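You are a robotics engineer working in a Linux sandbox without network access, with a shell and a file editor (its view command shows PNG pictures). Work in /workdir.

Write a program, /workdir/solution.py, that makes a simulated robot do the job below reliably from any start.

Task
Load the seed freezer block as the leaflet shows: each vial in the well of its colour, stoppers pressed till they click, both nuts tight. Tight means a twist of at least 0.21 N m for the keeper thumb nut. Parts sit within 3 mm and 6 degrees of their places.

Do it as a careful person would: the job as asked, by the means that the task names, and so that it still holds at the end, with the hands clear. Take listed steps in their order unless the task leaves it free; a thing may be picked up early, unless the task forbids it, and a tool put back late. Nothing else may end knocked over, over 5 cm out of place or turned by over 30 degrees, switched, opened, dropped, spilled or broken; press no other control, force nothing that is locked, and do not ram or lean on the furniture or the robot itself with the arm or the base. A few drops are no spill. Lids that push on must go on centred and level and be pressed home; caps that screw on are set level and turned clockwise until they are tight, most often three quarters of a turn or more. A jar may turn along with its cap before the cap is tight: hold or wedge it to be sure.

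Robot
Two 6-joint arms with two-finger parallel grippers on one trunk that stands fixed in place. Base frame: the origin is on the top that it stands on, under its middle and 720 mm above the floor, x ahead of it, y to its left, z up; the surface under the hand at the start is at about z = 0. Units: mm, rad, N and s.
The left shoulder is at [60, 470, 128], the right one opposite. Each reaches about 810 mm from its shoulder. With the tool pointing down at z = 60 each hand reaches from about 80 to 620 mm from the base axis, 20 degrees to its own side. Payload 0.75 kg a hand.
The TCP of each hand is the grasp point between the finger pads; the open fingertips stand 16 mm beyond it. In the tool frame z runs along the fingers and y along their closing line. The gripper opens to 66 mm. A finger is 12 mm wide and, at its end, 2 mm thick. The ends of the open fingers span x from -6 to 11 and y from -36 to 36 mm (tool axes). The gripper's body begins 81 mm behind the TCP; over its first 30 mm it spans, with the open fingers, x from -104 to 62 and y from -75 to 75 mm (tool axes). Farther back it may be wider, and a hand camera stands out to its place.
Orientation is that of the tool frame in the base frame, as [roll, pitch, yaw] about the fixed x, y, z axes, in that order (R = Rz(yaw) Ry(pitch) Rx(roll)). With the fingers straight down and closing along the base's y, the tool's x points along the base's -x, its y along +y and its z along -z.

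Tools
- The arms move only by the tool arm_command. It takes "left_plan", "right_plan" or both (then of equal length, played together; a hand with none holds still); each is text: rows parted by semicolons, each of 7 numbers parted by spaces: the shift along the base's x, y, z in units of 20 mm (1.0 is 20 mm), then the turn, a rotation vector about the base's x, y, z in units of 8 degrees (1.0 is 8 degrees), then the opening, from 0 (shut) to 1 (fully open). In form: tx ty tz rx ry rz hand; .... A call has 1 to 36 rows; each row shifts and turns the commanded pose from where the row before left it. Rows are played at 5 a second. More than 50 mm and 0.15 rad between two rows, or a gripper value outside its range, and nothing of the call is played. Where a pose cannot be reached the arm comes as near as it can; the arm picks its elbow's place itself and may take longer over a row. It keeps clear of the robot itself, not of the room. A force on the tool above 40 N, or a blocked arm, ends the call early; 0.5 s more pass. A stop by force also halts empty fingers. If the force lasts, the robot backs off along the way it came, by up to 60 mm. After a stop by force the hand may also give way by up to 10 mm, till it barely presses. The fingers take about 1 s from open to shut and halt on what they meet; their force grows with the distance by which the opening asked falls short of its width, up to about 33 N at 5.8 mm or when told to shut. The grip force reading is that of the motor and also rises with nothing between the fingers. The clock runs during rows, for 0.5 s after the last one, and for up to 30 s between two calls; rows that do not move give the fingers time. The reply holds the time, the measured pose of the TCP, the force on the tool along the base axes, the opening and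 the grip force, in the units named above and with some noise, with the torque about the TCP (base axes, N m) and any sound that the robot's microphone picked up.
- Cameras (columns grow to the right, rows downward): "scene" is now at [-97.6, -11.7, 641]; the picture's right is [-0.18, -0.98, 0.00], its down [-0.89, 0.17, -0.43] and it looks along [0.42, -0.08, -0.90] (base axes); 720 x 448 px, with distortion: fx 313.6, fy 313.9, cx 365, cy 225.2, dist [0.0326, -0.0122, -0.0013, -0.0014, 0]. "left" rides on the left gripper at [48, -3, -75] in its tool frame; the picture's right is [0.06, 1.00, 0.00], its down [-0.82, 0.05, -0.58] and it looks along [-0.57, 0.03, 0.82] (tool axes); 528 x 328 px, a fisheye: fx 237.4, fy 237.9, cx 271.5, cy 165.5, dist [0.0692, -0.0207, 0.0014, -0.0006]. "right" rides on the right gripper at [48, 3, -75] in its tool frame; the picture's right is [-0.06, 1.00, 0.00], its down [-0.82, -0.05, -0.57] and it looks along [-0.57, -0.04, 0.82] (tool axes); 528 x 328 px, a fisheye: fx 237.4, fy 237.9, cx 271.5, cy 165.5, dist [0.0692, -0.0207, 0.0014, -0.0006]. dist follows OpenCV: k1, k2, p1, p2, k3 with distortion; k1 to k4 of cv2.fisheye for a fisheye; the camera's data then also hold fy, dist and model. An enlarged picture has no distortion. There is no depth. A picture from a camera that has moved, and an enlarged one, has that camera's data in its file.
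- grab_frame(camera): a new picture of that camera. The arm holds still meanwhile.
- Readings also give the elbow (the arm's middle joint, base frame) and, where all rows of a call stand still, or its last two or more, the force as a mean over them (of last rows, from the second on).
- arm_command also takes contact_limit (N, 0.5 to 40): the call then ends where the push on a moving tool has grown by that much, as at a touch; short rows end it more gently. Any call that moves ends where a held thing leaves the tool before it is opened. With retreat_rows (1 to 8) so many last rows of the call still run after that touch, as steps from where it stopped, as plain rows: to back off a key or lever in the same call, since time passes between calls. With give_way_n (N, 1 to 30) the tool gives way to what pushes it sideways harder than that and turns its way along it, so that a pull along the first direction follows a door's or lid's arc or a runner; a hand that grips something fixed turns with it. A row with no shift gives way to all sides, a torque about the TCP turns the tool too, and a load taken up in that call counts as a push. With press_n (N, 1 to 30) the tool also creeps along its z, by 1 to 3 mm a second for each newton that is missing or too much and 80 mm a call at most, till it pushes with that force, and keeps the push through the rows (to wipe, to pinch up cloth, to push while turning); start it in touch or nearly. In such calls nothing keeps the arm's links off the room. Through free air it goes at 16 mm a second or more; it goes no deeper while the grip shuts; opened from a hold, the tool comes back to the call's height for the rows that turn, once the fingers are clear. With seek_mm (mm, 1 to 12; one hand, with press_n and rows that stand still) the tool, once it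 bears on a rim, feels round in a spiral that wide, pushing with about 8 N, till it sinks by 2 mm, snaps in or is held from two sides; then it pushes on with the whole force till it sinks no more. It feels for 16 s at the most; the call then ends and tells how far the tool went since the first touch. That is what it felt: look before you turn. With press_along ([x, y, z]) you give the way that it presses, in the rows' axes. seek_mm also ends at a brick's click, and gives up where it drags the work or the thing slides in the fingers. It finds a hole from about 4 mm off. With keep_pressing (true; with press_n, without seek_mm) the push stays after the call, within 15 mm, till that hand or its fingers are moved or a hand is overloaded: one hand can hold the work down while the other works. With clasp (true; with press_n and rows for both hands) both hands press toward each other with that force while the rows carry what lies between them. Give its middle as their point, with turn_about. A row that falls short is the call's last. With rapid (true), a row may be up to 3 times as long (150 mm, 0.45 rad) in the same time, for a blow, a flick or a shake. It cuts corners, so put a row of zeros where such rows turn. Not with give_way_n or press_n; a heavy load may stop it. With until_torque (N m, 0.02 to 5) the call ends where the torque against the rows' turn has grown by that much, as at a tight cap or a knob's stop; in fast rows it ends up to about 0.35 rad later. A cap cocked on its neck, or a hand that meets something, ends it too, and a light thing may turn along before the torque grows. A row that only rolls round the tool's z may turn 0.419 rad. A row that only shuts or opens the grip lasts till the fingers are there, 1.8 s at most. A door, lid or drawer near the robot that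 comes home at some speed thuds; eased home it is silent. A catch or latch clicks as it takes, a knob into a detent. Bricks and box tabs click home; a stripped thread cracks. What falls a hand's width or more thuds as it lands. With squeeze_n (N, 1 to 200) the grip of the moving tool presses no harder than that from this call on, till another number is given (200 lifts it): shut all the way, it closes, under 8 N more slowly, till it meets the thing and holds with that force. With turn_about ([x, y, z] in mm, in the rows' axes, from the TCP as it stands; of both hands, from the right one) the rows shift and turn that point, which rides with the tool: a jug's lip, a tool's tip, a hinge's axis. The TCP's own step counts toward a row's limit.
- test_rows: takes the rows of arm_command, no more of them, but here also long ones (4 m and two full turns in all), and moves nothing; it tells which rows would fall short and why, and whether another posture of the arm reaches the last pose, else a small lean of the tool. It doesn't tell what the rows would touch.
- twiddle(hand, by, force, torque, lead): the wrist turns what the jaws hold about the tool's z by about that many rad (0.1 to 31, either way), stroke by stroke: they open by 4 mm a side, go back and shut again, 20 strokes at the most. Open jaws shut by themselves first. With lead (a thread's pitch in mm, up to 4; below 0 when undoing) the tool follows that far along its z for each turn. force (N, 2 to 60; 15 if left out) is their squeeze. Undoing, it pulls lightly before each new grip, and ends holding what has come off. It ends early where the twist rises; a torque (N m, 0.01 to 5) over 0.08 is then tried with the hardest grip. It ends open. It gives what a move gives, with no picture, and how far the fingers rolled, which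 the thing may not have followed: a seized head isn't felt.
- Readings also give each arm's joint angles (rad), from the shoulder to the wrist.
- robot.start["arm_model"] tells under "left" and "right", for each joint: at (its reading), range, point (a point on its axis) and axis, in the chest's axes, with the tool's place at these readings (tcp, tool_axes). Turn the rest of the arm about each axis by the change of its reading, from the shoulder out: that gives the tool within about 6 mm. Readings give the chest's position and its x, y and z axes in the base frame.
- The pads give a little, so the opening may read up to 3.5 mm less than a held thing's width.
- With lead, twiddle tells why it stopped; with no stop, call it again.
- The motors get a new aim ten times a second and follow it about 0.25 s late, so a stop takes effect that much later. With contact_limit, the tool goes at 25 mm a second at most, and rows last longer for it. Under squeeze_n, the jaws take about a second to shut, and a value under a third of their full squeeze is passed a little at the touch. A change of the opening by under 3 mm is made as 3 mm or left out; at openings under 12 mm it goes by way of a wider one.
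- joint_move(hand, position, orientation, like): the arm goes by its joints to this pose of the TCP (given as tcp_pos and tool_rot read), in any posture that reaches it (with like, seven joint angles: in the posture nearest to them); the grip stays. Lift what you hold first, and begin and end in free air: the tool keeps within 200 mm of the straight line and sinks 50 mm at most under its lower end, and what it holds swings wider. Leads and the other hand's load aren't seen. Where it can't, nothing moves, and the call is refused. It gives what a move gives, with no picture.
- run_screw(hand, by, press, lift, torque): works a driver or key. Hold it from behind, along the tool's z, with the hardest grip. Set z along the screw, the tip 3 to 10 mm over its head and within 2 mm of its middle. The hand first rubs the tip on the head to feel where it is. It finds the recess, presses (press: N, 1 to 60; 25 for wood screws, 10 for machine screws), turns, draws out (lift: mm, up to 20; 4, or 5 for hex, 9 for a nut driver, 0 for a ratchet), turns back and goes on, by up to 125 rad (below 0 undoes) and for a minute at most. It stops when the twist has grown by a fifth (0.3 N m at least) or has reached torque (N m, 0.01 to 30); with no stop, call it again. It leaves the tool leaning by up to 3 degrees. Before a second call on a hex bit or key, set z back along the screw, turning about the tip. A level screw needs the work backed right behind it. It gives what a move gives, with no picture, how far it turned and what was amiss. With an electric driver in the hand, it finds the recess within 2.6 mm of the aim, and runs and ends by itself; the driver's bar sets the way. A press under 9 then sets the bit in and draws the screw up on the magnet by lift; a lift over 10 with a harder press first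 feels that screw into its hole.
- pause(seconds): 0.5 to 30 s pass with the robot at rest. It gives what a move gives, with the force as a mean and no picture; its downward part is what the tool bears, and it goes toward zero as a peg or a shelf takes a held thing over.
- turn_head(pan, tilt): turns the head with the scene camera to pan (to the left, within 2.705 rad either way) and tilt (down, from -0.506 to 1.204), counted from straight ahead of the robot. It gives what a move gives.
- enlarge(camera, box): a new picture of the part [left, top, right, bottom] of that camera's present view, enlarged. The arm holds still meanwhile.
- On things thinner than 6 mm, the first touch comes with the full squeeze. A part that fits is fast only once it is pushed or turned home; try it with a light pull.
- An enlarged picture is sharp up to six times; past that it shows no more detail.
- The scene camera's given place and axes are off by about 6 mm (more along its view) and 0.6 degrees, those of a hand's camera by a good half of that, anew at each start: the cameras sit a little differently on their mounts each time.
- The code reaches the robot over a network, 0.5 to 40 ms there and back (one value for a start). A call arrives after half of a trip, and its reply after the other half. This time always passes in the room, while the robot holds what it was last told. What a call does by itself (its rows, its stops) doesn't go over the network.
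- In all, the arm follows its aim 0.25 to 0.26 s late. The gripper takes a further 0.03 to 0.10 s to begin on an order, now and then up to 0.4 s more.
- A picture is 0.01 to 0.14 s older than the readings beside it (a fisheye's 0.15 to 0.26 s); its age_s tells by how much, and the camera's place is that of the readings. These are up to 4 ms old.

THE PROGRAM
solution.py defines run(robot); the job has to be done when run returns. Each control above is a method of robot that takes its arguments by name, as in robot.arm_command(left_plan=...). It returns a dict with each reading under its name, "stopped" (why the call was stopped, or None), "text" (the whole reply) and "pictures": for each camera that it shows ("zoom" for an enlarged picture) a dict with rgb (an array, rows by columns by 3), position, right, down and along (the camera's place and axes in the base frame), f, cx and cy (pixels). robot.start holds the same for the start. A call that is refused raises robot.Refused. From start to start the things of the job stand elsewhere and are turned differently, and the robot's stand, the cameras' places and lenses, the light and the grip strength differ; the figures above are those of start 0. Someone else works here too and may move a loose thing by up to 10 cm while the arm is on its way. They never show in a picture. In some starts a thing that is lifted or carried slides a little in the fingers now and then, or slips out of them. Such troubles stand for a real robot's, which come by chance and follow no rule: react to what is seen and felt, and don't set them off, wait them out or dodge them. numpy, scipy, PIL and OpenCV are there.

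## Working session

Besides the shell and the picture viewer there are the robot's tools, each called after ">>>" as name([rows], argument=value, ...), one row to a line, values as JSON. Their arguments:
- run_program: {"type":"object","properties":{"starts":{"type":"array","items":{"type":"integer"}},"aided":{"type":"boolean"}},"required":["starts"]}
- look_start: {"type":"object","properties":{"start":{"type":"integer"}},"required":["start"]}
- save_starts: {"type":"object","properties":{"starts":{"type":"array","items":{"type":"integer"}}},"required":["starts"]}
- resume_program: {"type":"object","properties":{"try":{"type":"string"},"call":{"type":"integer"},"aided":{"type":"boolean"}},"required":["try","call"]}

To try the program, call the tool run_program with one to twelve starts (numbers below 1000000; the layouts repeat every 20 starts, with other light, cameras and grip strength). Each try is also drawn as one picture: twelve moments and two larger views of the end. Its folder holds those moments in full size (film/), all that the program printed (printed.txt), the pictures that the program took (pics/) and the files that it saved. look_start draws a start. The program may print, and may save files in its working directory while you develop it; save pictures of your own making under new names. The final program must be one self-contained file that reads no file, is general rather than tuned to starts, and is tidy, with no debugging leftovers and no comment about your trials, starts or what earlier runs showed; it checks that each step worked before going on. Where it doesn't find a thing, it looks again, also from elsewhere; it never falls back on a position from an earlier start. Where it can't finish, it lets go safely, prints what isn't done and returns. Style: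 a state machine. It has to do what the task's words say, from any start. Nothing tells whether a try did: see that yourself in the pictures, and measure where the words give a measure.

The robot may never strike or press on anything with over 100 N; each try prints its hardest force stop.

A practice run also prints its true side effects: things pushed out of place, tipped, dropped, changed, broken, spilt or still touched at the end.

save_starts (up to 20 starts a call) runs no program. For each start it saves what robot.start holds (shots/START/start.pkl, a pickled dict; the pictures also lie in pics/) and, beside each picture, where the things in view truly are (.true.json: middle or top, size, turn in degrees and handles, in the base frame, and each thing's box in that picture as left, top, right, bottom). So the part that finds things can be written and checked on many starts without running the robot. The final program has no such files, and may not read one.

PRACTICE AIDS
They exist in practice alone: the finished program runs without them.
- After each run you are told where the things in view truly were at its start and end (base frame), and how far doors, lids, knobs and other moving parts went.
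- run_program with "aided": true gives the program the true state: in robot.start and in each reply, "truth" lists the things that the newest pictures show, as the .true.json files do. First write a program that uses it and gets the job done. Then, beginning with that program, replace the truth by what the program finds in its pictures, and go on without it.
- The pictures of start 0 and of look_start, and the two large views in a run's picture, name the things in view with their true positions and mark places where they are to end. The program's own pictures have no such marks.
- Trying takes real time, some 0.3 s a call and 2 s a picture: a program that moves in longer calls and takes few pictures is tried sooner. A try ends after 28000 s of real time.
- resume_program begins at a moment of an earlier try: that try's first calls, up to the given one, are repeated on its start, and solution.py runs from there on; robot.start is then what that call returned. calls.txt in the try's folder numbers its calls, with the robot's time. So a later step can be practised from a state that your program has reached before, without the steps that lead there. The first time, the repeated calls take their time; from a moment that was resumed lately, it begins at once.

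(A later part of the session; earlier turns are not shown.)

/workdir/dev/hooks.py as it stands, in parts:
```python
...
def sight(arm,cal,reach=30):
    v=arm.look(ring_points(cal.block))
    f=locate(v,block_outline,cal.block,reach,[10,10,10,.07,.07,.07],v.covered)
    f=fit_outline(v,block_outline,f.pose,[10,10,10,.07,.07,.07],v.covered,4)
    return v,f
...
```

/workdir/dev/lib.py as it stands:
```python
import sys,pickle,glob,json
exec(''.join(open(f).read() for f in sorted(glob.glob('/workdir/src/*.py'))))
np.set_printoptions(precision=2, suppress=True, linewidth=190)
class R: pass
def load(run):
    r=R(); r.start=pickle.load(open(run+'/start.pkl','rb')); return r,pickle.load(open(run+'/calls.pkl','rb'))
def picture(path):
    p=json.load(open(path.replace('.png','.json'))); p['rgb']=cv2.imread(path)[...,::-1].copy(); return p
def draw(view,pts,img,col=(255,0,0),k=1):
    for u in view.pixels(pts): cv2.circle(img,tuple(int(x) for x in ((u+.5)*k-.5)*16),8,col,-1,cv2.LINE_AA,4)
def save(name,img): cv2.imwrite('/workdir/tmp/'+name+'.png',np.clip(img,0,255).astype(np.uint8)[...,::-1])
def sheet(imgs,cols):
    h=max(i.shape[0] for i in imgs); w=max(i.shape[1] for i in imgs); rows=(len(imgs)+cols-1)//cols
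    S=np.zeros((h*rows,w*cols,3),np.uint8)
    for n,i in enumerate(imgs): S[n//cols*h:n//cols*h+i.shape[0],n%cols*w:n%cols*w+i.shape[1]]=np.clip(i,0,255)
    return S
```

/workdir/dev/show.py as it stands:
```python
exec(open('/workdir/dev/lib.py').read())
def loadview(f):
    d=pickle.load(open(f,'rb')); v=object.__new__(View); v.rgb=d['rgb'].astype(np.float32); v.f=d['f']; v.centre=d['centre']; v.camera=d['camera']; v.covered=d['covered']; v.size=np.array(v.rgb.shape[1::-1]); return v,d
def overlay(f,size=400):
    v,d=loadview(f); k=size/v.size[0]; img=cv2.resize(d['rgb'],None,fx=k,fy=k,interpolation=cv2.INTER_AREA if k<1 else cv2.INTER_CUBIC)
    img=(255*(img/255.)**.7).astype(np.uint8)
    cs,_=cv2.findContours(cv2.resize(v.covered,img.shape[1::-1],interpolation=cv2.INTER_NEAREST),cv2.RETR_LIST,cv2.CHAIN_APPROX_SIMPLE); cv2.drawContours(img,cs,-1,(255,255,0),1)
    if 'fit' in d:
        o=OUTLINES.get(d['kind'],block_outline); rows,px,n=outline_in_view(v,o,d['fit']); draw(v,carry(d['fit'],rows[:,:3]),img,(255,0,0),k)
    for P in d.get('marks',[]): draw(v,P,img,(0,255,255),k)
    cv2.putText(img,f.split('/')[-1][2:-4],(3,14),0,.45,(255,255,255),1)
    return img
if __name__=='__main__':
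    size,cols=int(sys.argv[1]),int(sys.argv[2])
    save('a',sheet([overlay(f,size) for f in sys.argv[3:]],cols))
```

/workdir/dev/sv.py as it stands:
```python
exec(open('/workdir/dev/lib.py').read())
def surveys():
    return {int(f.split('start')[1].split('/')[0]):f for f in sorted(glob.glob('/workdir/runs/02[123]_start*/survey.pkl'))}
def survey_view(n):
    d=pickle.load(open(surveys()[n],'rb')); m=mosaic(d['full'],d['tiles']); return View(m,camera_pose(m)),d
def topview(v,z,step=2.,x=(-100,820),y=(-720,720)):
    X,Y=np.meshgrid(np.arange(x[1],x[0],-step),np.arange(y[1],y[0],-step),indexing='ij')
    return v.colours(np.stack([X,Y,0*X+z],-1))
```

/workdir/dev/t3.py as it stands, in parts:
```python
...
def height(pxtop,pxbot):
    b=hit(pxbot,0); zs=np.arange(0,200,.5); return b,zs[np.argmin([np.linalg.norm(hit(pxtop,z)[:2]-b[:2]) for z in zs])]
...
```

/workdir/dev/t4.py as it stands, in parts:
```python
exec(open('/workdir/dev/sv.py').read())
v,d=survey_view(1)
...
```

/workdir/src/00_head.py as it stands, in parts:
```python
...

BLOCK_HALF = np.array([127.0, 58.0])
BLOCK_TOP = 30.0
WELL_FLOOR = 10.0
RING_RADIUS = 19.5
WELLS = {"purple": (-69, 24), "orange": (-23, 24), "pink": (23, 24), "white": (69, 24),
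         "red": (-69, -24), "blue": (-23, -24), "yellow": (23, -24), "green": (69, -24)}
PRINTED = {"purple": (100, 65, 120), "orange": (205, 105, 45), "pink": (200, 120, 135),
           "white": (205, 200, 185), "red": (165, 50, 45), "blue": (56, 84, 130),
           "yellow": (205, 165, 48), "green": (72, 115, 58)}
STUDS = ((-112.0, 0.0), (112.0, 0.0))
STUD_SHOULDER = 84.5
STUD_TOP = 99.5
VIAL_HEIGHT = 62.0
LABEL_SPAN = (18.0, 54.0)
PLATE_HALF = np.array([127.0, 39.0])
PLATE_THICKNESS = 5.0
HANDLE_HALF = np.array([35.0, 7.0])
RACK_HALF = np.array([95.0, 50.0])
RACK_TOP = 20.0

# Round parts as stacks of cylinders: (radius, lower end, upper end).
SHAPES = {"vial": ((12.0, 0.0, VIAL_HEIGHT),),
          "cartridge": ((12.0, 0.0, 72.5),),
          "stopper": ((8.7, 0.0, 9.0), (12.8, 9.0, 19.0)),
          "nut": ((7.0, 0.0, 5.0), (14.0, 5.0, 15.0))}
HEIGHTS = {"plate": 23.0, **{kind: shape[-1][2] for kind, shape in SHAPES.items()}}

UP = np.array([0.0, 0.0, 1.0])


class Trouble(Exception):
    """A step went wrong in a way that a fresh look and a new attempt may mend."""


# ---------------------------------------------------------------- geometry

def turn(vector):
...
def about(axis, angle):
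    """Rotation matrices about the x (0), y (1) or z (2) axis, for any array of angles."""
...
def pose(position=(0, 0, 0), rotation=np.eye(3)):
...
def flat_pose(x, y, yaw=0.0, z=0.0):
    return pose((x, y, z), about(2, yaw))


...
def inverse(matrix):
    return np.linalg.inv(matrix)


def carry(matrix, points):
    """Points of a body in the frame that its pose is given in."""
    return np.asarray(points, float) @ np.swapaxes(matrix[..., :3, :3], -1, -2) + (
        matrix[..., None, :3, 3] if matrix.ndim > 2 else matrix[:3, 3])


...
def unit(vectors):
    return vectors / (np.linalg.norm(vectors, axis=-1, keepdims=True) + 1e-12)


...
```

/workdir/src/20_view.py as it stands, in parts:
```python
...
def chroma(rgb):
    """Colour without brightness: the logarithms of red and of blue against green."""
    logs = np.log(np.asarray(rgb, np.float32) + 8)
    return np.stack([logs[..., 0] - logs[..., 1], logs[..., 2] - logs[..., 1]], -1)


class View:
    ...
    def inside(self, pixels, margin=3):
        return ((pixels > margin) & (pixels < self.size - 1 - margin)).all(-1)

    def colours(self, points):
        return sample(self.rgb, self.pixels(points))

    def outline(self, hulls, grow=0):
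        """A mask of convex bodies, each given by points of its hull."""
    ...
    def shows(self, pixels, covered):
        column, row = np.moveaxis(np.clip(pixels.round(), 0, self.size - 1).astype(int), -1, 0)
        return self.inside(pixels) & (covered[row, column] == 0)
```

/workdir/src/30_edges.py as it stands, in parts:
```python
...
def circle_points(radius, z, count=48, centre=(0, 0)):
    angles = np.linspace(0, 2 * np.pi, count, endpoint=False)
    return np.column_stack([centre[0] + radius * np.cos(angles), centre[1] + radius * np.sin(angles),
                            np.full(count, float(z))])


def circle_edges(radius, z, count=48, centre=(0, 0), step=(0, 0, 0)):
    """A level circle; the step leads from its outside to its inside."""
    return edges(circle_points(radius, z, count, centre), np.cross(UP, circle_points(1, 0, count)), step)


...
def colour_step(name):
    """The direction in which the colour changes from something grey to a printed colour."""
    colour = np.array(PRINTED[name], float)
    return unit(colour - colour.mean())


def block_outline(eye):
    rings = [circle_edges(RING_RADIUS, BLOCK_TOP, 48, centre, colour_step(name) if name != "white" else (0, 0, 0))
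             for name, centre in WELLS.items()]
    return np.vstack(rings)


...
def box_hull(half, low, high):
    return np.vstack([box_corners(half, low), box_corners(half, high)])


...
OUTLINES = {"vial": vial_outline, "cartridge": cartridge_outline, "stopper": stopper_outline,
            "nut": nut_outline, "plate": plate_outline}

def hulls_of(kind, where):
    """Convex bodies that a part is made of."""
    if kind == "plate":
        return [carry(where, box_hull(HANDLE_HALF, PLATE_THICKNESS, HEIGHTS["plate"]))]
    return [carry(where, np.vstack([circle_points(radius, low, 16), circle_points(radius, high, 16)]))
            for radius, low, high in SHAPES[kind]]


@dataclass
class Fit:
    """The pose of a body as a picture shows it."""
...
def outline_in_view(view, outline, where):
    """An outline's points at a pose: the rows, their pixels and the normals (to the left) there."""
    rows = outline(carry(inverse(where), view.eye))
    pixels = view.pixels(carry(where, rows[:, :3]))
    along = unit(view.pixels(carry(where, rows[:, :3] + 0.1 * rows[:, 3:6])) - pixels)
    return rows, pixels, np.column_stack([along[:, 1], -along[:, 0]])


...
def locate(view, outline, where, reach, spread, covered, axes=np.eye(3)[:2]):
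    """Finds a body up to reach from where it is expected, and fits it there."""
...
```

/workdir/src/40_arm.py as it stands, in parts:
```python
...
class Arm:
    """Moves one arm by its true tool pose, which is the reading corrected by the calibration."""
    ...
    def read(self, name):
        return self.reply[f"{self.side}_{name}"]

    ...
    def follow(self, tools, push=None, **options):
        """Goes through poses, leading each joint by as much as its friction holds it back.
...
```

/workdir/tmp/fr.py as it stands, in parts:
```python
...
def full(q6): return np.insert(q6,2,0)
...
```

>>> resume_program(try="017_start1", call=186, aided=true)

```text
start 1: the program ran to its end; ended at 257 s after 5 calls; force stops 0; side effects: none; picture: runs/024_start1/film.png
truly, at the start (base frame, mm): seed freezer block middle [292.0, 41.0, 50.0], turned -79.0 degrees; seed vial middle [66.0, 309.0, 31.0], turned 163.0 degrees; seed vial middle [466.0, 238.0, 31.0], turned 131.0 degrees; seed vial middle [383.0, 329.0, 31.0], turned 84.0 degrees; seed vial middle [433.0, 141.0, 31.0], turned -2.0 degrees; seed vial middle [143.0, 160.0, 31.0], turned -109.0 degrees; seed vial middle [445.0, 187.0, 31.0], turned 68.0 degrees; seed vial middle [264.0, 487.0, 31.0], turned 171.0 degrees; silica gel cartridge middle [429.0, 66.0, 36.0], turned -144.0 degrees; keeper plate middle [431.0, -99.0, 12.0], turned 89.0 degrees; stopper middle [118.0, 72.0, 10.0], turned -9.0 degrees; stopper middle [289.0, -370.0, 10.0], turned 23.0 degrees; stopper middle [23.0, -311.0, 10.0], turned -18.0 degrees; stopper middle [289.0, -204.0, 10.0], turned -128.0 degrees; stopper middle [292.0, -307.0, 10.0], turned -174.0 degrees; stopper middle [129.0, -205.0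, 10.0], turned 106.0 degrees
truly, at the end (base frame, mm): seed freezer block middle [292.0, 41.0, 50.0], turned -79.0 degrees; seed vial middle [66.0, 309.0, 31.0], turned 163.0 degrees; seed vial middle [466.0, 238.0, 31.0], turned 131.0 degrees; seed vial middle [272.0, 13.0, 41.0], turned 42.0 degrees; seed vial middle [433.0, 141.0, 31.0], turned -2.0 degrees; seed vial middle [143.0, 160.0, 31.0], turned -109.0 degrees; seed vial middle [445.0, 187.0, 31.0], turned 68.0 degrees; seed vial middle [264.0, 487.0, 31.0], turned 171.0 degrees; silica gel cartridge middle [429.0, 66.0, 36.0], turned -144.0 degrees; keeper plate middle [291.0, 40.0, 96.0], turned 101.0 degrees; stopper middle [118.0, 72.0, 10.0], turned -9.0 degrees; stopper middle [289.0, -370.0, 10.0], turned 23.0 degrees; stopper middle [23.0, -311.0, 10.0], turned -18.0 degrees; stopper middle [272.0, 13.0, 74.0], turned -110.0 degrees; stopper middle [292.0, -307.0, 10.0], turned -174.0 degrees; stopper middle [129.0, -205.0, 10.0], turned 106.0 degrees
```

```bash
cd /workdir && d=$(ls -d runs/024*) && python3 dev/show.py 700 2 $d/v_*.pkl
```

```text
(no output)
```

View /workdir/tmp/a.png

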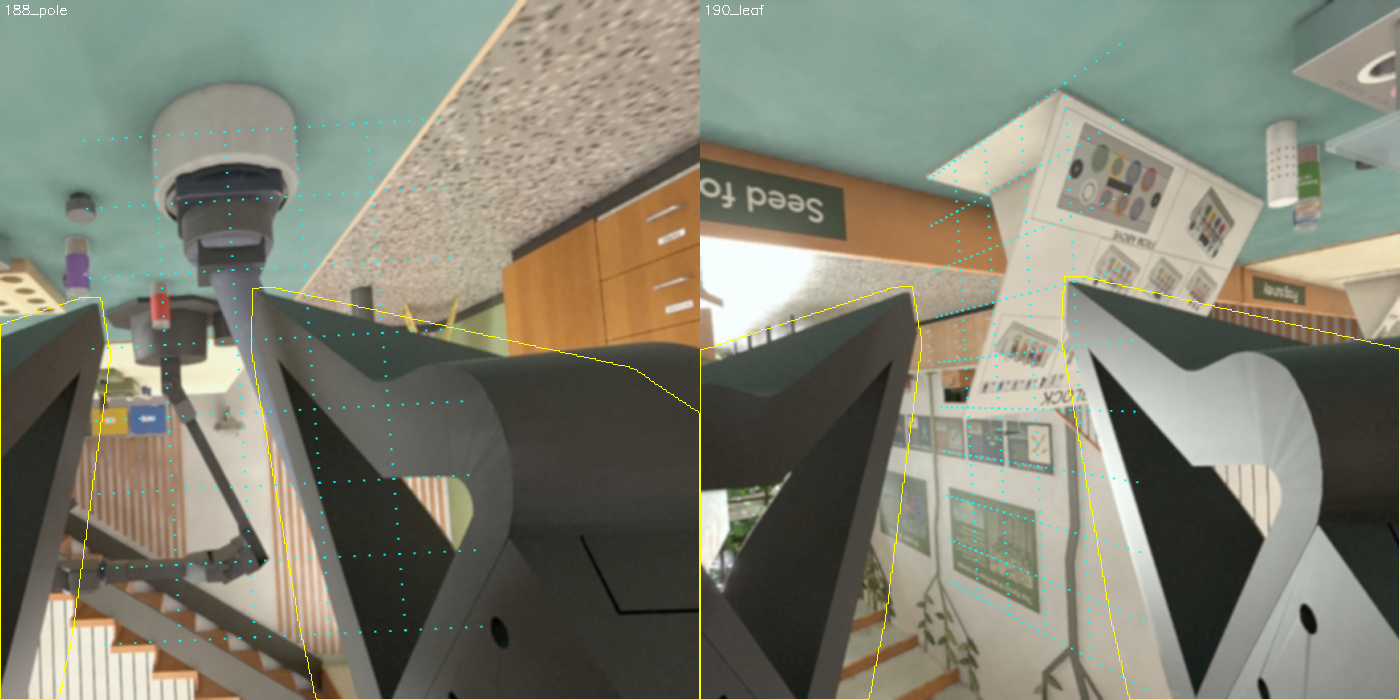

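```bash
cd /workdir
grep -h "down\|push" runs/015_start1/dbg.txt | cut -c1-130 | head -20
python3 - <<'EOF'
import re
p='/workdir/src/00_head.py'; s=open(p).read()
a=s.index('BLOCK_HALF ='); b=s.index('UP = np.array')
s=s[:a]+'''BLOCK_HALF = np.array([127.0, 58.0])
BLOCK_TOP = 30.0
WELL_FLOOR = 10.0
RING_RADIUS = 19.5
# In the order of the leaflet; the white well takes the cartridge.
WELLS = {"purple": (-69, 24), "orange": (-23, 24), "pink": (23, 24), "white": (69, 24),
         "red": (-69, -24), "blue": (-23, -24), "yellow": (23, -24), "green": (69, -24)}
STUDS = ((-112.0, 0.0), (112.0, 0.0))
STUD_SHOULDER = 84.5
STUD_TOP = 99.5
VIAL_HEIGHT = 62.0
LABEL_SPAN = (18.0, 54.0)
PLATE_HALF = np.array([127.0, 39.0])
PLATE_THICKNESS = 5.0
HANDLE_HALF = np.array([35.0, 7.0])
RACK_HALF = np.array([87.0, 50.0])
RACK_TOP = 20.0
RACK_FLOOR = 6.0
LEAFLET_HALF = np.array([212.0, 155.0])
LEAFLET_LEAN = 0.28

# Round parts as stacks of cylinders: (radius, lower end, upper end).
SHAPES = {"vial": ((12.0, 0.0, VIAL_HEIGHT),),
          "cartridge": ((12.0, 0.0, 72.5),),
          "stopper": ((8.7, 0.0, 9.0), (12.8, 9.0, 19.0)),
          "nut": ((8.0, 0.0, 5.0), (14.0, 5.0, 15.0))}
HEIGHTS = {"plate": 23.0, **{kind: shape[-1][2] for kind, shape in SHAPES.items()}}

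# Colours as the logarithms of red and of blue against green, in a light that gives the table this colour.
TABLE_COLOUR = np.array([76.0, 100.0, 90.0])
GREY = np.array([0.03, -0.06])
TINTS = {"purple": (0.34, 0.46), "orange": (0.61, -0.9), "pink": (0.47, 0.06), "red": (1.06, -0.18),
         "blue": (-0.35, 0.38), "yellow": (0.21, -1.3), "green": (-0.37, -0.65)}
WOOD = (0.24, -0.5)

'''+s[b:]
open(p,'w').write(s)
p='/workdir/src/30_edges.py'; s=open(p).read()
s=s.replace('''    colour = np.array(PRINTED[name], float)
    return unit(colour - colour.mean())''','''    if name not in TINTS:
        return np.zeros(3)
    colour = np.exp([TINTS[name][0], 0, TINTS[name][1]])
    return unit(colour - colour.mean())''')
s=s.replace('''    rings = [circle_edges(RING_RADIUS, BLOCK_TOP, 48, centre, colour_step(name) if name != "white" else (0, 0, 0))
             for name, centre in WELLS.items()]
    return np.vstack(rings)''','''    rings = [circle_edges(RING_RADIUS, BLOCK_TOP, 48, centre, colour_step(name)) for name, centre in WELLS.items()]
    return np.vstack(rings)''')
a=s.index('def hulls_of'); b=s.index('@dataclass\nclass Fit')
s=s[:a]+s[b:]
open(p,'w').write(s)
EOF
cat > src/50_world.py <<'EOF'


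# ---------------------------------------------------------------- what stands on the table

class Solid:
    """A box with rounded upright corners; one that is all corner is a cylinder."""

    def __init__(self, where, half, low, high, corner=0.0, clear=False):
        self.pose = where @ pose((0, 0, (low + high) / 2))
        self.core = np.array([half[0] - corner, half[1] - corner, (high - low) / 2])
        self.corner, self.clear = corner, clear

    def distance(self, points):
        x, y, z = np.moveaxis(np.abs((points - self.pose[:3, 3]) @ self.pose[:3, :3]) - self.core, -1, 0)
        flat = np.hypot(np.maximum(x, 0), np.maximum(y, 0)) + np.minimum(np.maximum(x, y), 0) - self.corner
        return np.hypot(np.maximum(flat, 0), np.maximum(z, 0)) + np.minimum(np.maximum(flat, z), 0)

    def hull(self):
        rim = circle_points(self.corner, 0, 12 if self.corner else 1)
        return carry(self.pose, (box_hull(self.core, -self.core[2], self.core[2])[:, None] + rim).reshape(-1, 3))


def cylinder(where, radius, low, high):
    return Solid(where, (radius, radius), low, high, radius)


def solids_of(kind, where):
    """The simple bodies that a thing is made of."""
    if kind == "block":
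        studs = [cylinder(where @ flat_pose(*stud), *part) for stud in STUDS
                 for part in ((6.0, BLOCK_TOP, STUD_SHOULDER), (3.0, STUD_SHOULDER, STUD_TOP))]
        return [Solid(where, BLOCK_HALF, 0, BLOCK_TOP), *studs]
    if kind == "plate":
        return [Solid(where, PLATE_HALF, 0, PLATE_THICKNESS, clear=True),
                Solid(where, HANDLE_HALF, PLATE_THICKNESS, HEIGHTS["plate"])]
    if kind == "rack":
        return [Solid(where, RACK_HALF, 0, RACK_TOP)]
    if kind == "leaflet":
        sheet = where @ pose(rotation=about(1, LEAFLET_LEAN))
        return [Solid(sheet, (2, LEAFLET_HALF[0]), 0, 2 * LEAFLET_HALF[1]),
                Solid(where @ pose((150, 0, 0)), (150, LEAFLET_HALF[0]), 0, 5)]
    return [cylinder(where, *part) for part in SHAPES[kind]]


def robot_solids(arms):
    """The foot and the leaning pole of the scene camera, and the bases of the arms."""
    origin, pole = pose(), pose((0, 0, 150), about(1, -0.18))
    bases = [cylinder(flat_pose(*arm.kin.shoulder[:2]), *part) for arm in arms
             for part in ((107, 0, 14), (72, 0, 90), (55, 0, 160))]
    return [cylinder(origin, 55, 0, 65), Solid(origin, (38, 38), 0, 95, 6), cylinder(origin, 34, 0, 160),
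            cylinder(pole, 22, 0, 420), *bases]


def hulls_of(solids):
    return [solid.hull() for solid in solids if not solid.clear]


def distance_to(solids, points):
    points = np.asarray(points, float)
    return np.min([np.full(points.shape[:-1], np.inf)] + [solid.distance(points) for solid in solids], 0)


@dataclass(eq=False)
class Part:
    kind: str
    pose: np.ndarray
    colour: str = None      # of a vial's label

    @property
    def name(self):
        return f"{self.colour} {self.kind}" if self.colour else self.kind

    @property
    def middle(self):
        return carry(self.pose, HEIGHTS[self.kind] / 2 * UP)

    def solids(self):
        return solids_of(self.kind, self.pose)


class World:
    """Where everything was seen last."""

    def __init__(self, arms):
        self.robot_solids = robot_solids(arms)
        self.places = {}        # the poses of the block, the rack and the leaflet
        self.loose = []
        self.seated = []        # their poses are in the block's axes

    @property
    def block(self):
        return self.places["block"]

    def load_solids(self):
        return [solid for part in self.seated for solid in solids_of(part.kind, self.block @ part.pose)]

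    def solids(self, without=()):
        """All obstacles but for some places, given by name, and some loose parts."""
        return (self.robot_solids + self.load_solids()
                + [solid for kind, where in self.places.items() if kind not in without for solid in solids_of(kind, where)]
                + [solid for part in self.loose if part not in without for solid in part.solids()])

    def update(self, scan):
        """Takes in what a picture shows. A part that isn't found stays unless its place is plainly empty."""
        found = scan.parts()

        def replaced(old):
            return any(new.name == old.name and (old.kind not in ("stopper", "nut"))
                       or np.linalg.norm(new.middle - old.middle) < 20 for new in found)

        self.loose = found + [old for old in self.loose if not replaced(old) and not scan.bare(old)]
EOF
cat > src/55_scan.py <<'EOF'


# ---------------------------------------------------------------- finding things

SHADES = {name: code for code, name in enumerate(["other", "hidden", "table", "wood", "grey", "white", *TINTS])}
GRID_STEP = 3.0
GRID = np.stack(np.meshgrid(np.arange(-90, 780, GRID_STEP), np.arange(-660, 660, GRID_STEP), [0.0], indexing="ij"),
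                -1)[:, :, 0]


def shade_table():
    """The shade of each colour, for chromas from -2 to 2 in steps of 0.02."""
    tones = np.stack(np.meshgrid(*[np.linspace(-2, 2, 201)] * 2, indexing="ij"), -1) - GREY
    table = np.zeros(tones.shape[:2], np.uint8)
    for name, tint in {"table": chroma(TABLE_COLOUR), "wood": WOOD, **TINTS}.items():
        size, way = np.linalg.norm(tint - GREY), unit(tint - GREY)
        along, across = tones @ way, np.abs(tones @ [-way[1], way[0]])
        table[(along > 0.55 * size) & (along < 1.55 * size) & (across < 0.07 + 0.15 * along)] = SHADES[name]
    table[np.linalg.norm(tones, axis=-1) < 0.115] = SHADES["grey"]
    return table


SHADE_TABLE = shade_table()


def shades_of(view):
    """Sorts a picture's pixels by colour, with the table as the measure of the light."""
    few = view.rgb[::5, ::5]
    red, blue = np.moveaxis(chroma(few), -1, 0)
    teal = (red > -0.5) & (red < -0.12) & (np.abs(blue + 0.1) < 0.18) & (view.covered[::5, ::5] == 0)
    gains = TABLE_COLOUR / np.median(few[teal], 0) if teal.mean() > 0.02 else 1.0
    rgb = view.rgb * np.float32(gains)
    red, blue = np.moveaxis(np.clip(np.round(chroma(rgb) / 0.02) + 100, 0, 200).astype(np.uint8), -1, 0)
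    shades = SHADE_TABLE[red, blue]
    shades[(shades == SHADES["grey"]) & (rgb[..., 1] > 1.2 * TABLE_COLOUR[1])] = SHADES["white"]
    shades[view.covered > 0] = SHADES["hidden"]
    return shades


def peaks(score, least, most):
    """The places of the highest peaks of a score on the grid."""
    score = ndimage.uniform_filter(score.astype(np.float32), 3)
    places = []
    while len(places) < most and score.max() > least:
        places.append(GRID[np.unravel_index(score.argmax(), score.shape)])
        score[np.linalg.norm(GRID - places[-1], axis=-1) < 18] = 0
    return places


def best_placing(probes, yaws):
    """The flat pose at which probes, each a map on the grid and a point of the body, have their highest mean."""
    best, pad = (-np.inf, None), 80
    maps = {id(values): np.pad(values.astype(np.float32), pad) for values, _ in probes}
    for yaw in yaws:
        total = 0
        for values, point in probes:
            row, column = pad + np.round(about(2, yaw)[:2, :2] @ point / GRID_STEP).astype(int)
            total = total + maps[id(values)][row:row + len(GRID), column:column + GRID.shape[1]]
        if total.max() > best[0] * len(probes):
            best = total.max() / len(probes), flat_pose(*GRID[np.unravel_index(total.argmax(), total.shape)][:2], yaw)
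    return best


def border_probes(values, half, gap):
    """Probes that ask for a map's values just inside a rectangle's border and for none just outside."""
    spots = np.array([(x, y) for x in (-1, -0.5, 0, 0.5, 1) for y in (-1, 1)] + [(-1, 0), (1, 0)])
    outward, rest = np.trunc(spots), 1 - values
    return ([(values, spot * half - gap * way) for spot, way in zip(spots, outward)]
            + [(rest, spot * half + gap * way) for spot, way in zip(spots, outward)])


class Scan:
    """Searches a wide picture for things: by their colours first, then by their outlines."""

    def __init__(self, view, world):
        self.view, self.world = view, world
        self.shades = shades_of(view)
        self.covered = view.covered
        self.toward = unit((view.eye - GRID) * [1, 1, 0])

    def shade_at(self, points):
        pixels = self.view.pixels(points)
        column, row = np.moveaxis(np.clip(pixels.round(), 0, self.view.size - 1).astype(np.int32), -1, 0)
        return np.where(self.view.inside(pixels), self.shades[row, column], SHADES["hidden"])

    def layer(self, name, z):
        """A map of where a shade is seen, if it lies at some height."""
        return (self.shade_at(GRID + z * UP) == SHADES[name]).astype(np.float32)

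    def girdle(self, radius, angles, heights):
        """For each place on the grid, the shades on a cylinder there; the angle 0 faces the camera."""
        return np.array([self.shade_at(GRID + radius * self.toward @ about(2, angle) + z * UP)
                         for angle in angles for z in heights])

    def hide(self, solids):
        mask = self.view.outline(hulls_of(solids), 2)
        self.covered = self.covered | mask
        self.shades[mask > 0] = SHADES["hidden"]

    def bare(self, part):
        """Whether the table shows where a part should be."""
        points = part.middle + circle_points(5, 0.25 * HEIGHTS[part.kind], 8)
        return np.mean(self.shade_at(points) == SHADES["table"]) > 0.8

    # the things that stay

    def block(self):
        level = self.shade_at(GRID + BLOCK_TOP * UP)
        radii = GRID_STEP * np.hypot(*np.mgrid[-7:8, -7:8])
        ring = ((radii > 12.5) & (radii < 20.5)).astype(np.float32)
        probes = [(cv2.filter2D((level == SHADES[name]).astype(np.float32), -1, ring / ring.sum()), WELLS[name])
                  for name in TINTS]
        score, where = best_placing(probes, np.radians(np.arange(0, 360, 3)))
        return where if score > 0.15 else None

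    def rack(self):
        score, where = best_placing(border_probes(ndimage.uniform_filter(self.layer("wood", RACK_TOP), 3), RACK_HALF, 5),
                                    np.radians(np.arange(0, 180, 2)))
        return where if score > 0.7 else None

    def leaflet(self):
        paper = ndimage.uniform_filter(self.layer("white", 0), 3)
        table, half = 1 - paper, LEAFLET_HALF[0]
        foot = np.linspace(-0.95, 0.95, 12) * half
        probes = ([(paper, (7, y)) for y in foot] + [(table, (-7, y)) for y in foot]
                  + [(values, (x, side * (half + out))) for x in (15, 30) for side in (-1, 1)
                     for values, out in ((paper, -9), (table, 15))])
        score, where = best_placing(probes, np.radians(np.arange(-40, 41, 1.5)))
        return where if score > 0.72 else None

    # the loose parts

    def fit(self, kind, where, reach):
        spread = [8, 8, 0.5, 0.002, 0.002, 0.1 if kind == "plate" else 0.001]
        return locate(self.view, OUTLINES[kind], where, reach, spread, self.covered)

    def floor(self, place):
        """The height at which a part stands at a place."""
        rack = self.world.places.get("rack")
        return RACK_FLOOR * bool(rack is not None and solids_of("rack", rack)[0].distance(place + 5 * UP) < 0)

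    def vials(self, free):
        labels = self.girdle(12, np.linspace(-0.9, 0.9, 5), (26, 34, 42, 50))
        for colour in TINTS:
            for place in peaks((labels == SHADES[colour]).mean(0) * free, 0.35, 3):
                fit = self.fit("vial", pose(place + self.floor(place) * UP), 8)
                if fit.share > 0.5:
                    yield Part("vial", fit.pose, colour)
                    break

    def cartridges(self, free):
        side = np.isin(self.girdle(12, (-0.7, 0, 0.7), (6, 16, 62)), [SHADES["white"], SHADES["grey"]]).mean(0)
        top = (self.girdle(7, np.arange(6) * np.pi / 3, [HEIGHTS["cartridge"]]) == SHADES["white"]).mean(0)
        fits = [self.fit("cartridge", pose(place + self.floor(place) * UP), 8)
                for place in peaks(side * top * free, 0.55, 8)]
        best = max(fits, key=lambda fit: fit.count, default=None)
        if best and best.share > 0.6:
            yield Part("cartridge", best.pose)

    def plates(self, free):
        dark = ndimage.uniform_filter(self.layer("grey", 19) * free, 3)
        rest = 1 - dark
        probes = ([(dark, (x, 0)) for x in np.linspace(-28, 28, 8)]
                  + [(rest, (x, y)) for x in (-20, 0, 20) for y in (-24, 24)] + [(rest, (x, 0)) for x in (-52, 52)])
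        score, where = best_placing(probes, np.radians(np.arange(0, 180, 6)))
        if score > 0.8:
            fits = [self.fit("plate", where @ flat_pose(0, 0, yaw), 12) for yaw in np.radians(np.arange(-18, 19, 4))]
            best = max(fits, key=lambda fit: fit.count)
            if best.share > 0.5:
                yield Part("plate", best.pose)

    def caps(self, free):
        """Stoppers and nuts; a nut has a dark hole."""
        angles = np.arange(8) * np.pi / 4
        top = self.girdle(8, angles, [17])
        score = (top == SHADES["grey"]).sum(0) / np.maximum((top != SHADES["hidden"]).sum(0), 5)
        score -= 0.6 * (self.girdle(24, angles, [12]) == SHADES["grey"]).mean(0)
        for place in peaks(score * free, 0.55, 20):
            fit = self.fit("nut", pose(place), 6)
            hole, face = (self.view.colours(carry(fit.pose, circle_points(r, 15, 8))).mean(-1) for r in (1.2, 7))
            kind = "nut" if np.median(hole) < 0.62 * np.median(face) else "stopper"
            if kind == "stopper":
                fit = self.fit(kind, pose(place), 6)
            if fit.share > 0.6 and fit.count > 40:
                yield Part(kind, fit.pose)

    def parts(self):
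        """All loose parts in sight. Each hides what lies behind it from the searches that follow."""
        fixed = self.world.solids(without=["rack", *self.world.loose])
        free = distance_to(fixed, GRID + 3 * UP) > 8
        self.hide(self.world.robot_solids + self.world.load_solids() + solids_of("block", self.world.block))
        found = []
        for search in (self.vials, self.cartridges, self.plates, self.caps):
            for part in search(free):
                found.append(part)
                self.hide(part.solids())
                free = free & (distance_to(part.solids(), GRID + 3 * UP) > 8)
        return found
EOF
cat > dev/t5.py <<'EOF'
exec(open('/workdir/dev/sv.py').read())
import time
def alltruth(n,d):
    T={}
    for L in [d['truths'][0],d['start']['truth']]+[json.load(open(f)) for f in glob.glob('/workdir/shots/%d/pics/*.true.json'%(n%20))]:
        for t in (L if isinstance(L,list) else L['things']):
            if 'centre' in t: T[(t['name'],tuple(t['centre']))]=t
    return list(T.values())
def world_of(n):
    v,d=survey_view(n); r=R(); r.start=d['start']; arms=[Arm(r,s) for s in('left','right')]; w=World(arms)
    s=Scan(v,w); B=s.block(); f=locate(v,block_outline,B,8,[10,10,10,.03,.03,.05],v.covered)
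    T=alltruth(n,d); t=[t for t in T if 'block' in t['name']][0]; B=flat_pose(*t['centre'][:2],np.radians(t['yaw']))
    v.camera=B@inverse(f.pose)@v.camera; w.places['block']=B
    s=Scan(v,w); w.places['rack']=s.rack(); w.places['leaflet']=s.leaflet(); w.places={k:p for k,p in w.places.items() if p is not None}
    w.update(s); return v,arms,w,T,f,s
if __name__=='__main__':
  ims=[]
  for n in [int(a) for a in sys.argv[1:]] or sorted(surveys()):
    t0=time.time(); v,arms,w,T,f,s=world_of(n)
    cnt={k:sum(p.kind==k for p in w.loose) for k in OUTLINES}; miss=[]; errs=[]
    for t in T:
        k=[k for k in OUTLINES if k in t['name']]
        if not k: continue
        e=min([np.linalg.norm(p.pose[:2,3]-t['centre'][:2]) for p in w.loose if p.kind==k[0]]+[99])
        if e>8: miss.append((k[0],t['centre'][:2]))
        else: errs.append(e)
    print(n,'%.1fs'%(time.time()-t0),'blk %.2f'%f.share,list(w.places)[1:],list(cnt.values()),'err %.1f'%max(errs),'miss',miss)
    im=np.clip(v.rgb*1.2,0,255).astype(np.uint8)
    for so in w.solids():
        cv2.polylines(im,[cv2.convexHull(v.pixels(so.hull()).astype(np.int32))],True,(255,0,255),2)
    for p in w.loose: cv2.putText(im,(p.colour or p.kind)[:3],tuple(int(x) for x in v.pixels(p.middle)+[20,0]),0,1,(255,255,0),2)
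    ims.append(cv2.resize(im[100:1150,250:1850],None,fx=.5,fy=.5,interpolation=cv2.INTER_AREA))
    pickle.dump((w.places,[(p.kind,p.pose,p.colour) for p in w.loose]),open('/workdir/tmp/world_%d.pkl'%n,'wb'))
  save('a',sheet(ims[:6],2))
EOF
python3 dev/t5.py
```

```text
[163]    down [ 0.01 -0.29 97.29 -0.2  -0.16 -0.07] F [14.0, 31.2, 5.2] [-0.34, 0.14, 0.0] None
[167]    down [ 1.12 -0.57 87.82  0.18  0.47 -0.35] F [14.6, 32.8, 3.8] [-0.3, 0.12, 0.02] None
[171]    down [-0.38  1.62 91.92  0.13 -0.04 -0.05] F [15.7, 31.7, 4.2] [-0.37, 0.11, 0.09] None
[178]    down [ 1.6  -0.54 98.16 -0.48 -0.62  0.85] F [12.6, 26.6, 4.7] [-0.25, 0.18, 0.07] None
[185]    down [-2.25  0.5  91.13  0.3  -0.03 -0.05] F [13.5, 31.4, 4.1] [-0.25, 0.18, 0.02] None
[192]    down [-0.51 -1.85 92.3  -0.21  0.07  0.06] F [16.5, 32.0, 4.4] [-0.33, 0.08, 0.05] None
[199]    down [ 0.16 -1.27 88.31 -0.16  0.19  0.18] F [16.0, 31.9, 4.6] [-0.3, 0.21, 0.08] None
0 3.9s blk 1.00 ['rack', 'leaflet'] [4, 0, 5, 1, 1] err 3.6 miss [('vial', [486.0, -145.0]), ('vial', [198.0, 148.0]), ('vial', [459.0, -5.0]), ('cartridge', [472.0, 137.0]), ('plate', [573.0, -390.0]), ('stopper', [540.0, -147.0])]
1 5.1s blk 0.95 ['rack', 'leaflet'] [6, 1, 6, 2, 0] err 3.5 miss [('vial', [445.0, 187.0]), ('plate', [431.0, -99.0]), ('stopper', [118.0, 72.0])]
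2 3.9s blk 0.99 ['rack', 'leaflet'] [7, 1, 6, 2, 0] err 1.9 miss [('plate', [485.0, -216.0]), ('stopper', [143.0, 66.0])]
3 3.6s blk 1.00 ['rack', 'leaflet'] [6, 1, 7, 2, 0] err 1.9 miss [('vial', [342.0, 412.0]), ('plate', [453.0, -438.0])]
4 3.6s blk 0.98 ['rack', 'leaflet'] [6, 1, 7, 2, 0] err 2.0 miss [('vial', [157.0, 88.0]), ('plate', [559.0, -351.0])]
5 3.5s blk 1.00 ['rack', 'leaflet'] [7, 1, 6, 2, 0] err 4.7 miss [('plate', [500.0, -442.0]), ('stopper', [79.0, -125.0])]
6 3.9s blk 1.00 ['rack', 'leaflet'] [7, 0, 7, 2, 0] err 2.8 miss [('cartridge', [546.0, 29.0]), ('plate', [433.0, -448.0])]
7 4.3s blk 1.00 ['rack', 'leaflet'] [6, 1, 7, 2, 1] err 1.8 miss [('vial', [154.0, 57.0])]
8 3.7s blk 1.00 ['rack', 'leaflet'] [7, 1, 7, 2, 0] err 2.1 miss [('plate', [526.0, -153.0])]
9 4.6s blk 1.00 ['rack', 'leaflet'] [7, 1, 7, 2, 1] err 1.8 miss []
30 3.7s blk 1.00 ['rack', 'leaflet'] [5, 0, 6, 2, 1] err 1.9 miss [('vial', [139.0, 63.0]), ('vial', [107.0, 12.0]), ('cartridge', [127.0, 114.0]), ('stopper', [28.0, -123.0])]
31 4.0s blk 1.00 ['rack', 'leaflet'] [7, 1, 7, 2, 0] err 1.7 miss [('plate', [603.0, -437.0])]
32 3.4s blk 1.00 ['rack', 'leaflet'] [7, 1, 6, 2, 0] err 1.8 miss [('plate', [521.0, -302.0]), ('stopper', [146.0, -27.0])]
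33 4.0s blk 1.00 ['rack', 'leaflet'] [5, 1, 6, 2, 0] err 2.0 miss [('vial', [501.0, 14.0]), ('vial', [80.0, 58.0]), ('plate', [453.0, -334.0]), ('stopper', [145.0, 79.0])]
34 3.9s blk 0.99 ['rack', 'leaflet'] [6, 1, 7, 2, 0] err 1.5 miss [('vial', [330.0, 136.0]), ('plate', [505.0, -231.0])]
35 3.9s blk 0.98 ['rack', 'leaflet'] [5, 1, 5, 2, 1] err 2.4 miss [('vial', [309.0, 433.0]), ('vial', [156.0, 40.0]), ('stopper', [123.0, -63.0]), ('stopper', [118.0, -113.0])]
36 4.5s blk 0.92 ['rack', 'leaflet'] [6, 1, 7, 2, 1] err 4.0 miss [('vial', [460.0, 122.0])]
37 4.1s blk 1.00 ['rack', 'leaflet'] [6, 1, 5, 2, 0] err 2.3 miss [('vial', [440.0, -66.0]), ('plate', [477.0, -346.0]), ('stopper', [112.0, 49.0]), ('stopper', [98.0, -20.0])]
38 4.8s blk 1.00 ['rack', 'leaflet'] [6, 0, 7, 2, 0] err 4.2 miss [('vial', [535.0, 245.0]), ('cartridge', [352.0, 61.0]), ('plate', [446.0, -206.0])]
39 4.5s blk 1.00 ['rack', 'leaflet'] [6, 1, 6, 2, 0] err 1.6 miss [('vial', [153.0, 83.0]), ('plate', [497.0, -151.0])]
```

```bash
cd /workdir && cat > dev/t6.py <<'EOF'
exec(open('/workdir/dev/t5.py').read().split("if __name__")[0])
PAL=np.array([(0,0,0),(40,40,90),(0,90,90),(160,120,60),(128,128,128),(255,255,255),(150,0,200),(255,130,0),(255,150,190),(255,0,0),(0,60,255),(255,255,0),(0,200,0)],np.uint8)
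ims=[]
for n in [int(a) for a in sys.argv[1:]]:
    v,arms,w,T,f,s=world_of(n); s=Scan(v,w)
    for t in T:
        k=[k for k in OUTLINES if k in t['name']]
        if not k: continue
        k=k[0]; e=min([np.linalg.norm(p.pose[:2,3]-t['centre'][:2]) for p in w.loose if p.kind==k]+[99])
        if e<8: continue
        P=flat_pose(*t['centre'][:2],np.radians(t['yaw'])); f=s.fit(k,P,5); c=v.pixels(carry(P,HEIGHTS[k]/2*UP)); r=170 if k=='plate' else 60
        M=np.array([[100/r,0,100-c[0]*100/r],[0,100/r,100-c[1]*100/r]]); im=np.clip(v.rgb*1.3,0,255).astype(np.uint8)
        a=cv2.warpAffine(im,M,(200,200)); b=cv2.warpAffine(PAL[s.shades],M,(200,200),flags=0)
        rows,px,_=outline_in_view(v,OUTLINES[k],f.pose)
        for u in px@M[:,:2].T+M[:,2]: cv2.circle(a,tuple(int(x) for x in u),0,(255,0,0),-1)
        cv2.putText(a,'%d %.2f %d'%(n,f.share,f.count),(2,12),0,.45,(255,255,0),1); ims.append(np.vstack([a,b]))
save('a',sheet(ims[:24],8))
EOF
python3 dev/t6.py 0 1 30 33 35 38
```

```text
(no output)
```

View /workdir/tmp/a.png

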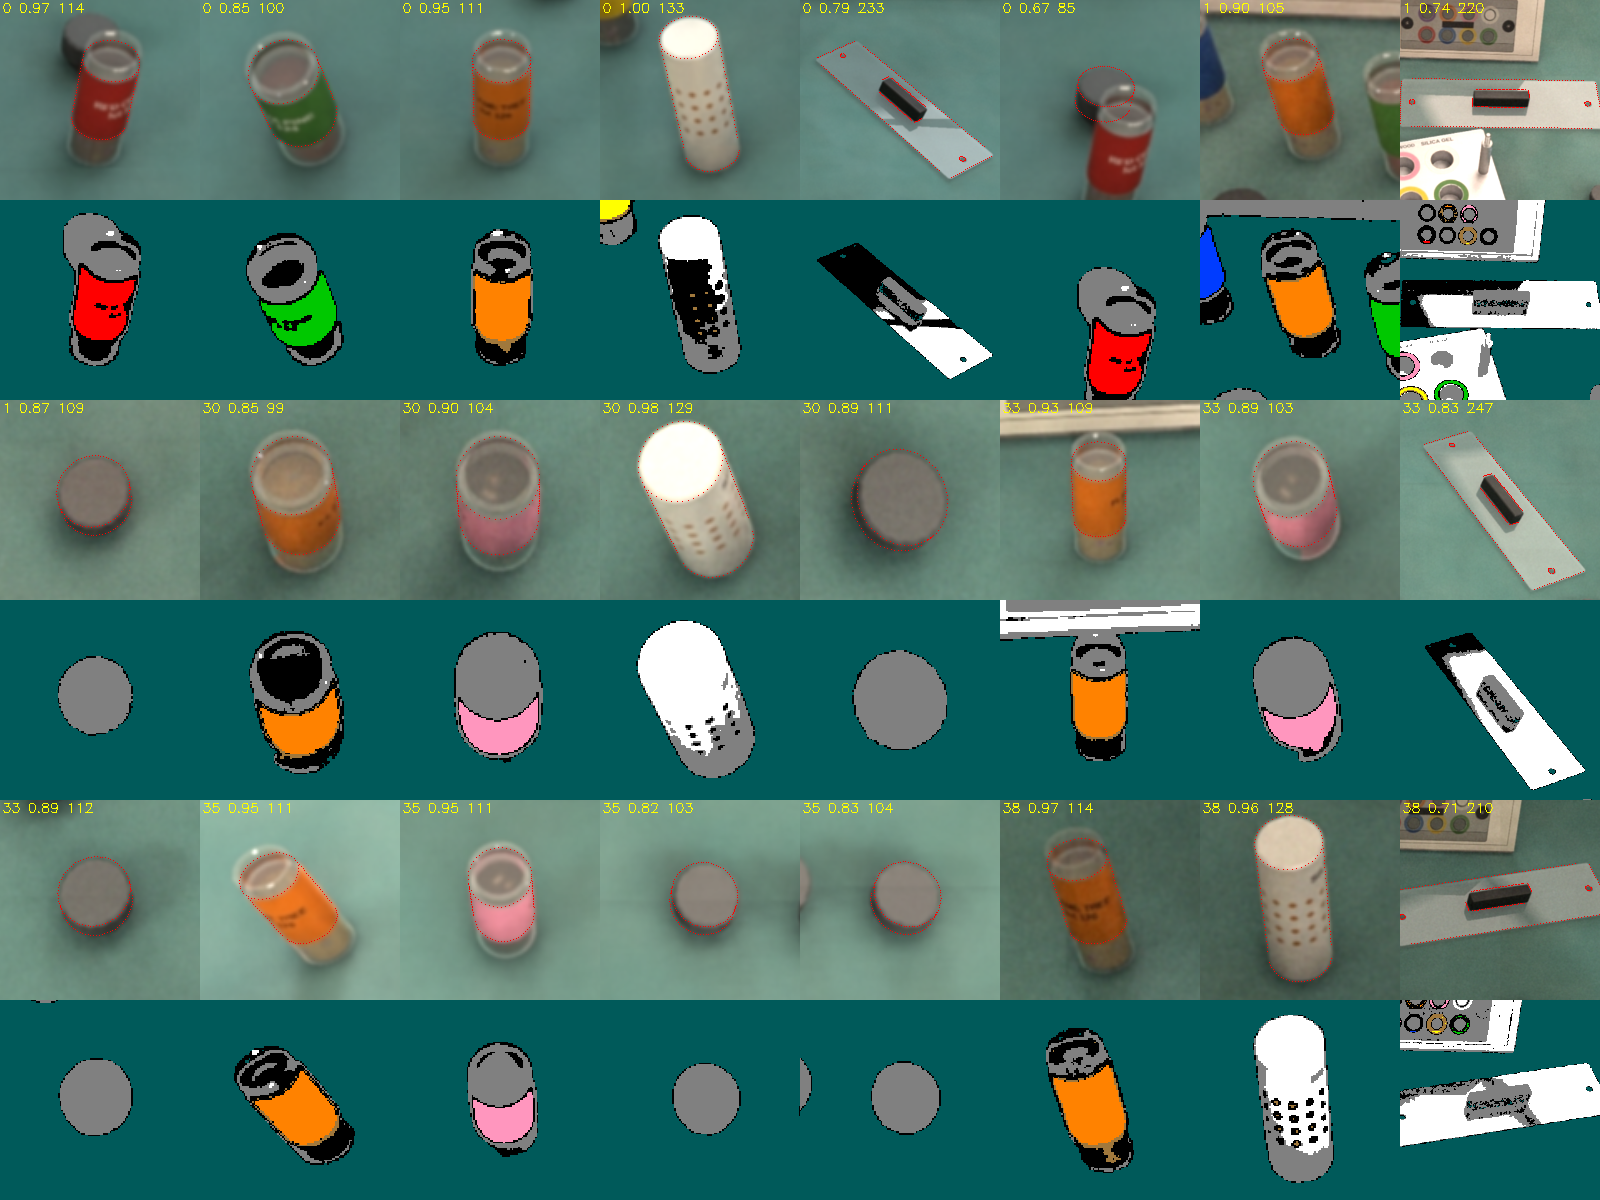

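```bash
cd /workdir && python3 - <<'EOF'
p='/workdir/src/50_world.py'; s=open(p).read()
s=s.replace('''def cylinder(where, radius, low, high):
    return Solid(where, (radius, radius), low, high, radius)''','''def cylinder(where, radius, low, high, clear=False):
    return Solid(where, (radius, radius), low, high, radius, clear)''')
s=s.replace("cylinder(pole, 22, 0, 420), *bases]","cylinder(pole, 22, 0, 420, clear=True), *bases]")
s=s.replace('''    """A box with rounded upright corners; one that is all corner is a cylinder."""''','''    """A box with rounded upright corners; all corner, it is a cylinder. A clear one hides nothing."""''')
open(p,'w').write(s)
p='/workdir/src/55_scan.py'; s=open(p).read()
s=s.replace('''    table[np.linalg.norm(tones, axis=-1) < 0.115] = SHADES["grey"]''','''    table[np.linalg.norm(tones - [0.03, -0.02], axis=-1) < 0.15] = SHADES["grey"]''')
s=s.replace('''    shades[(shades == SHADES["grey"]) & (rgb[..., 1] > 1.2 * TABLE_COLOUR[1])] = SHADES["white"]''','''    shades[rgb.max(-1) < 0.3 * TABLE_COLOUR[1]] = SHADES["grey"]
    shades[(shades == SHADES["grey"]) & (rgb[..., 1] > 1.2 * TABLE_COLOUR[1])] = SHADES["white"]''')
s=s.replace('''        free = distance_to(fixed, GRID + 3 * UP) > 8
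''','''        on_table = ndimage.uniform_filter(self.layer("table", 0) + 0.5 * self.layer("wood", 0), 25) > 0.25
        free = on_table & (distance_to(fixed, GRID + 3 * UP) > 8)
''')
s=s.replace('''        dark = ndimage.uniform_filter(self.layer("grey", 19) * free, 3)
        rest = 1 - dark
''','''        light = self.view.colours(GRID + 19 * UP).mean(-1)
        dark = (light < 0.8 * ndimage.uniform_filter(light, 21)) * self.layer("grey", 19) * free
        dark, rest = ndimage.uniform_filter(dark, 3), 1 - ndimage.uniform_filter(dark, 3)
''')
open(p,'w').write(s)
EOF
python3 dev/t5.py
```

```text
0 4.7s blk 1.00 ['rack', 'leaflet'] [7, 1, 7, 2, 0] err 3.6 miss [('plate', [573.0, -390.0])]
1 4.8s blk 0.95 ['rack', 'leaflet'] [6, 1, 8, 2, 0] err 3.5 miss [('vial', [445.0, 187.0]), ('plate', [431.0, -99.0])]
2 4.0s blk 0.99 ['rack', 'leaflet'] [7, 1, 7, 2, 0] err 1.9 miss [('plate', [485.0, -216.0])]
3 3.4s blk 1.00 ['rack', 'leaflet'] [6, 1, 8, 2, 0] err 1.9 miss [('vial', [342.0, 412.0]), ('plate', [453.0, -438.0])]
4 4.1s blk 0.98 ['rack', 'leaflet'] [7, 1, 8, 2, 0] err 2.0 miss [('plate', [559.0, -351.0])]
5 4.2s blk 1.00 ['rack', 'leaflet'] [7, 1, 7, 2, 0] err 4.7 miss [('plate', [500.0, -442.0])]
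6 3.9s blk 1.00 ['rack', 'leaflet'] [7, 0, 8, 2, 0] err 2.8 miss [('cartridge', [546.0, 29.0]), ('plate', [433.0, -448.0])]
7 3.6s blk 1.00 ['rack', 'leaflet'] [7, 1, 7, 2, 0] err 1.8 miss [('plate', [584.0, -383.0])]
8 3.2s blk 1.00 ['rack', 'leaflet'] [7, 1, 7, 2, 0] err 2.1 miss [('plate', [526.0, -153.0])]
9 3.3s blk 1.00 ['rack', 'leaflet'] [7, 1, 7, 2, 0] err 1.8 miss [('plate', [489.0, -256.0])]
30 4.6s blk 1.00 ['rack', 'leaflet'] [6, 0, 8, 2, 0] err 1.9 miss [('vial', [139.0, 63.0]), ('cartridge', [127.0, 114.0]), ('plate', [437.0, -450.0])]
31 3.8s blk 1.00 ['rack', 'leaflet'] [7, 1, 7, 2, 0] err 1.7 miss [('plate', [603.0, -437.0])]
32 5.3s blk 1.00 ['rack', 'leaflet'] [7, 1, 7, 2, 0] err 1.8 miss [('plate', [521.0, -302.0])]
33 4.4s blk 1.00 ['rack', 'leaflet'] [6, 1, 8, 2, 0] err 2.0 miss [('vial', [501.0, 14.0]), ('plate', [453.0, -334.0])]
34 4.0s blk 0.99 ['rack', 'leaflet'] [6, 1, 8, 2, 0] err 1.5 miss [('vial', [330.0, 136.0]), ('plate', [505.0, -231.0])]
35 3.9s blk 0.98 ['rack', 'leaflet'] [6, 1, 8, 2, 0] err 2.4 miss [('vial', [309.0, 433.0]), ('plate', [496.0, -288.0])]
36 4.4s blk 0.92 ['rack', 'leaflet'] [6, 1, 8, 2, 0] err 4.0 miss [('vial', [460.0, 122.0]), ('plate', [455.0, -320.0])]
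37 3.8s blk 1.00 ['rack', 'leaflet'] [6, 1, 8, 2, 0] err 2.3 miss [('vial', [440.0, -66.0]), ('plate', [477.0, -346.0])]
38 4.2s blk 1.00 ['rack', 'leaflet'] [6, 1, 8, 2, 0] err 4.2 miss [('vial', [535.0, 245.0]), ('plate', [446.0, -206.0])]
39 4.4s blk 1.00 ['rack', 'leaflet'] [6, 1, 8, 2, 0] err 1.6 miss [('vial', [153.0, 83.0]), ('plate', [497.0, -151.0])]
```

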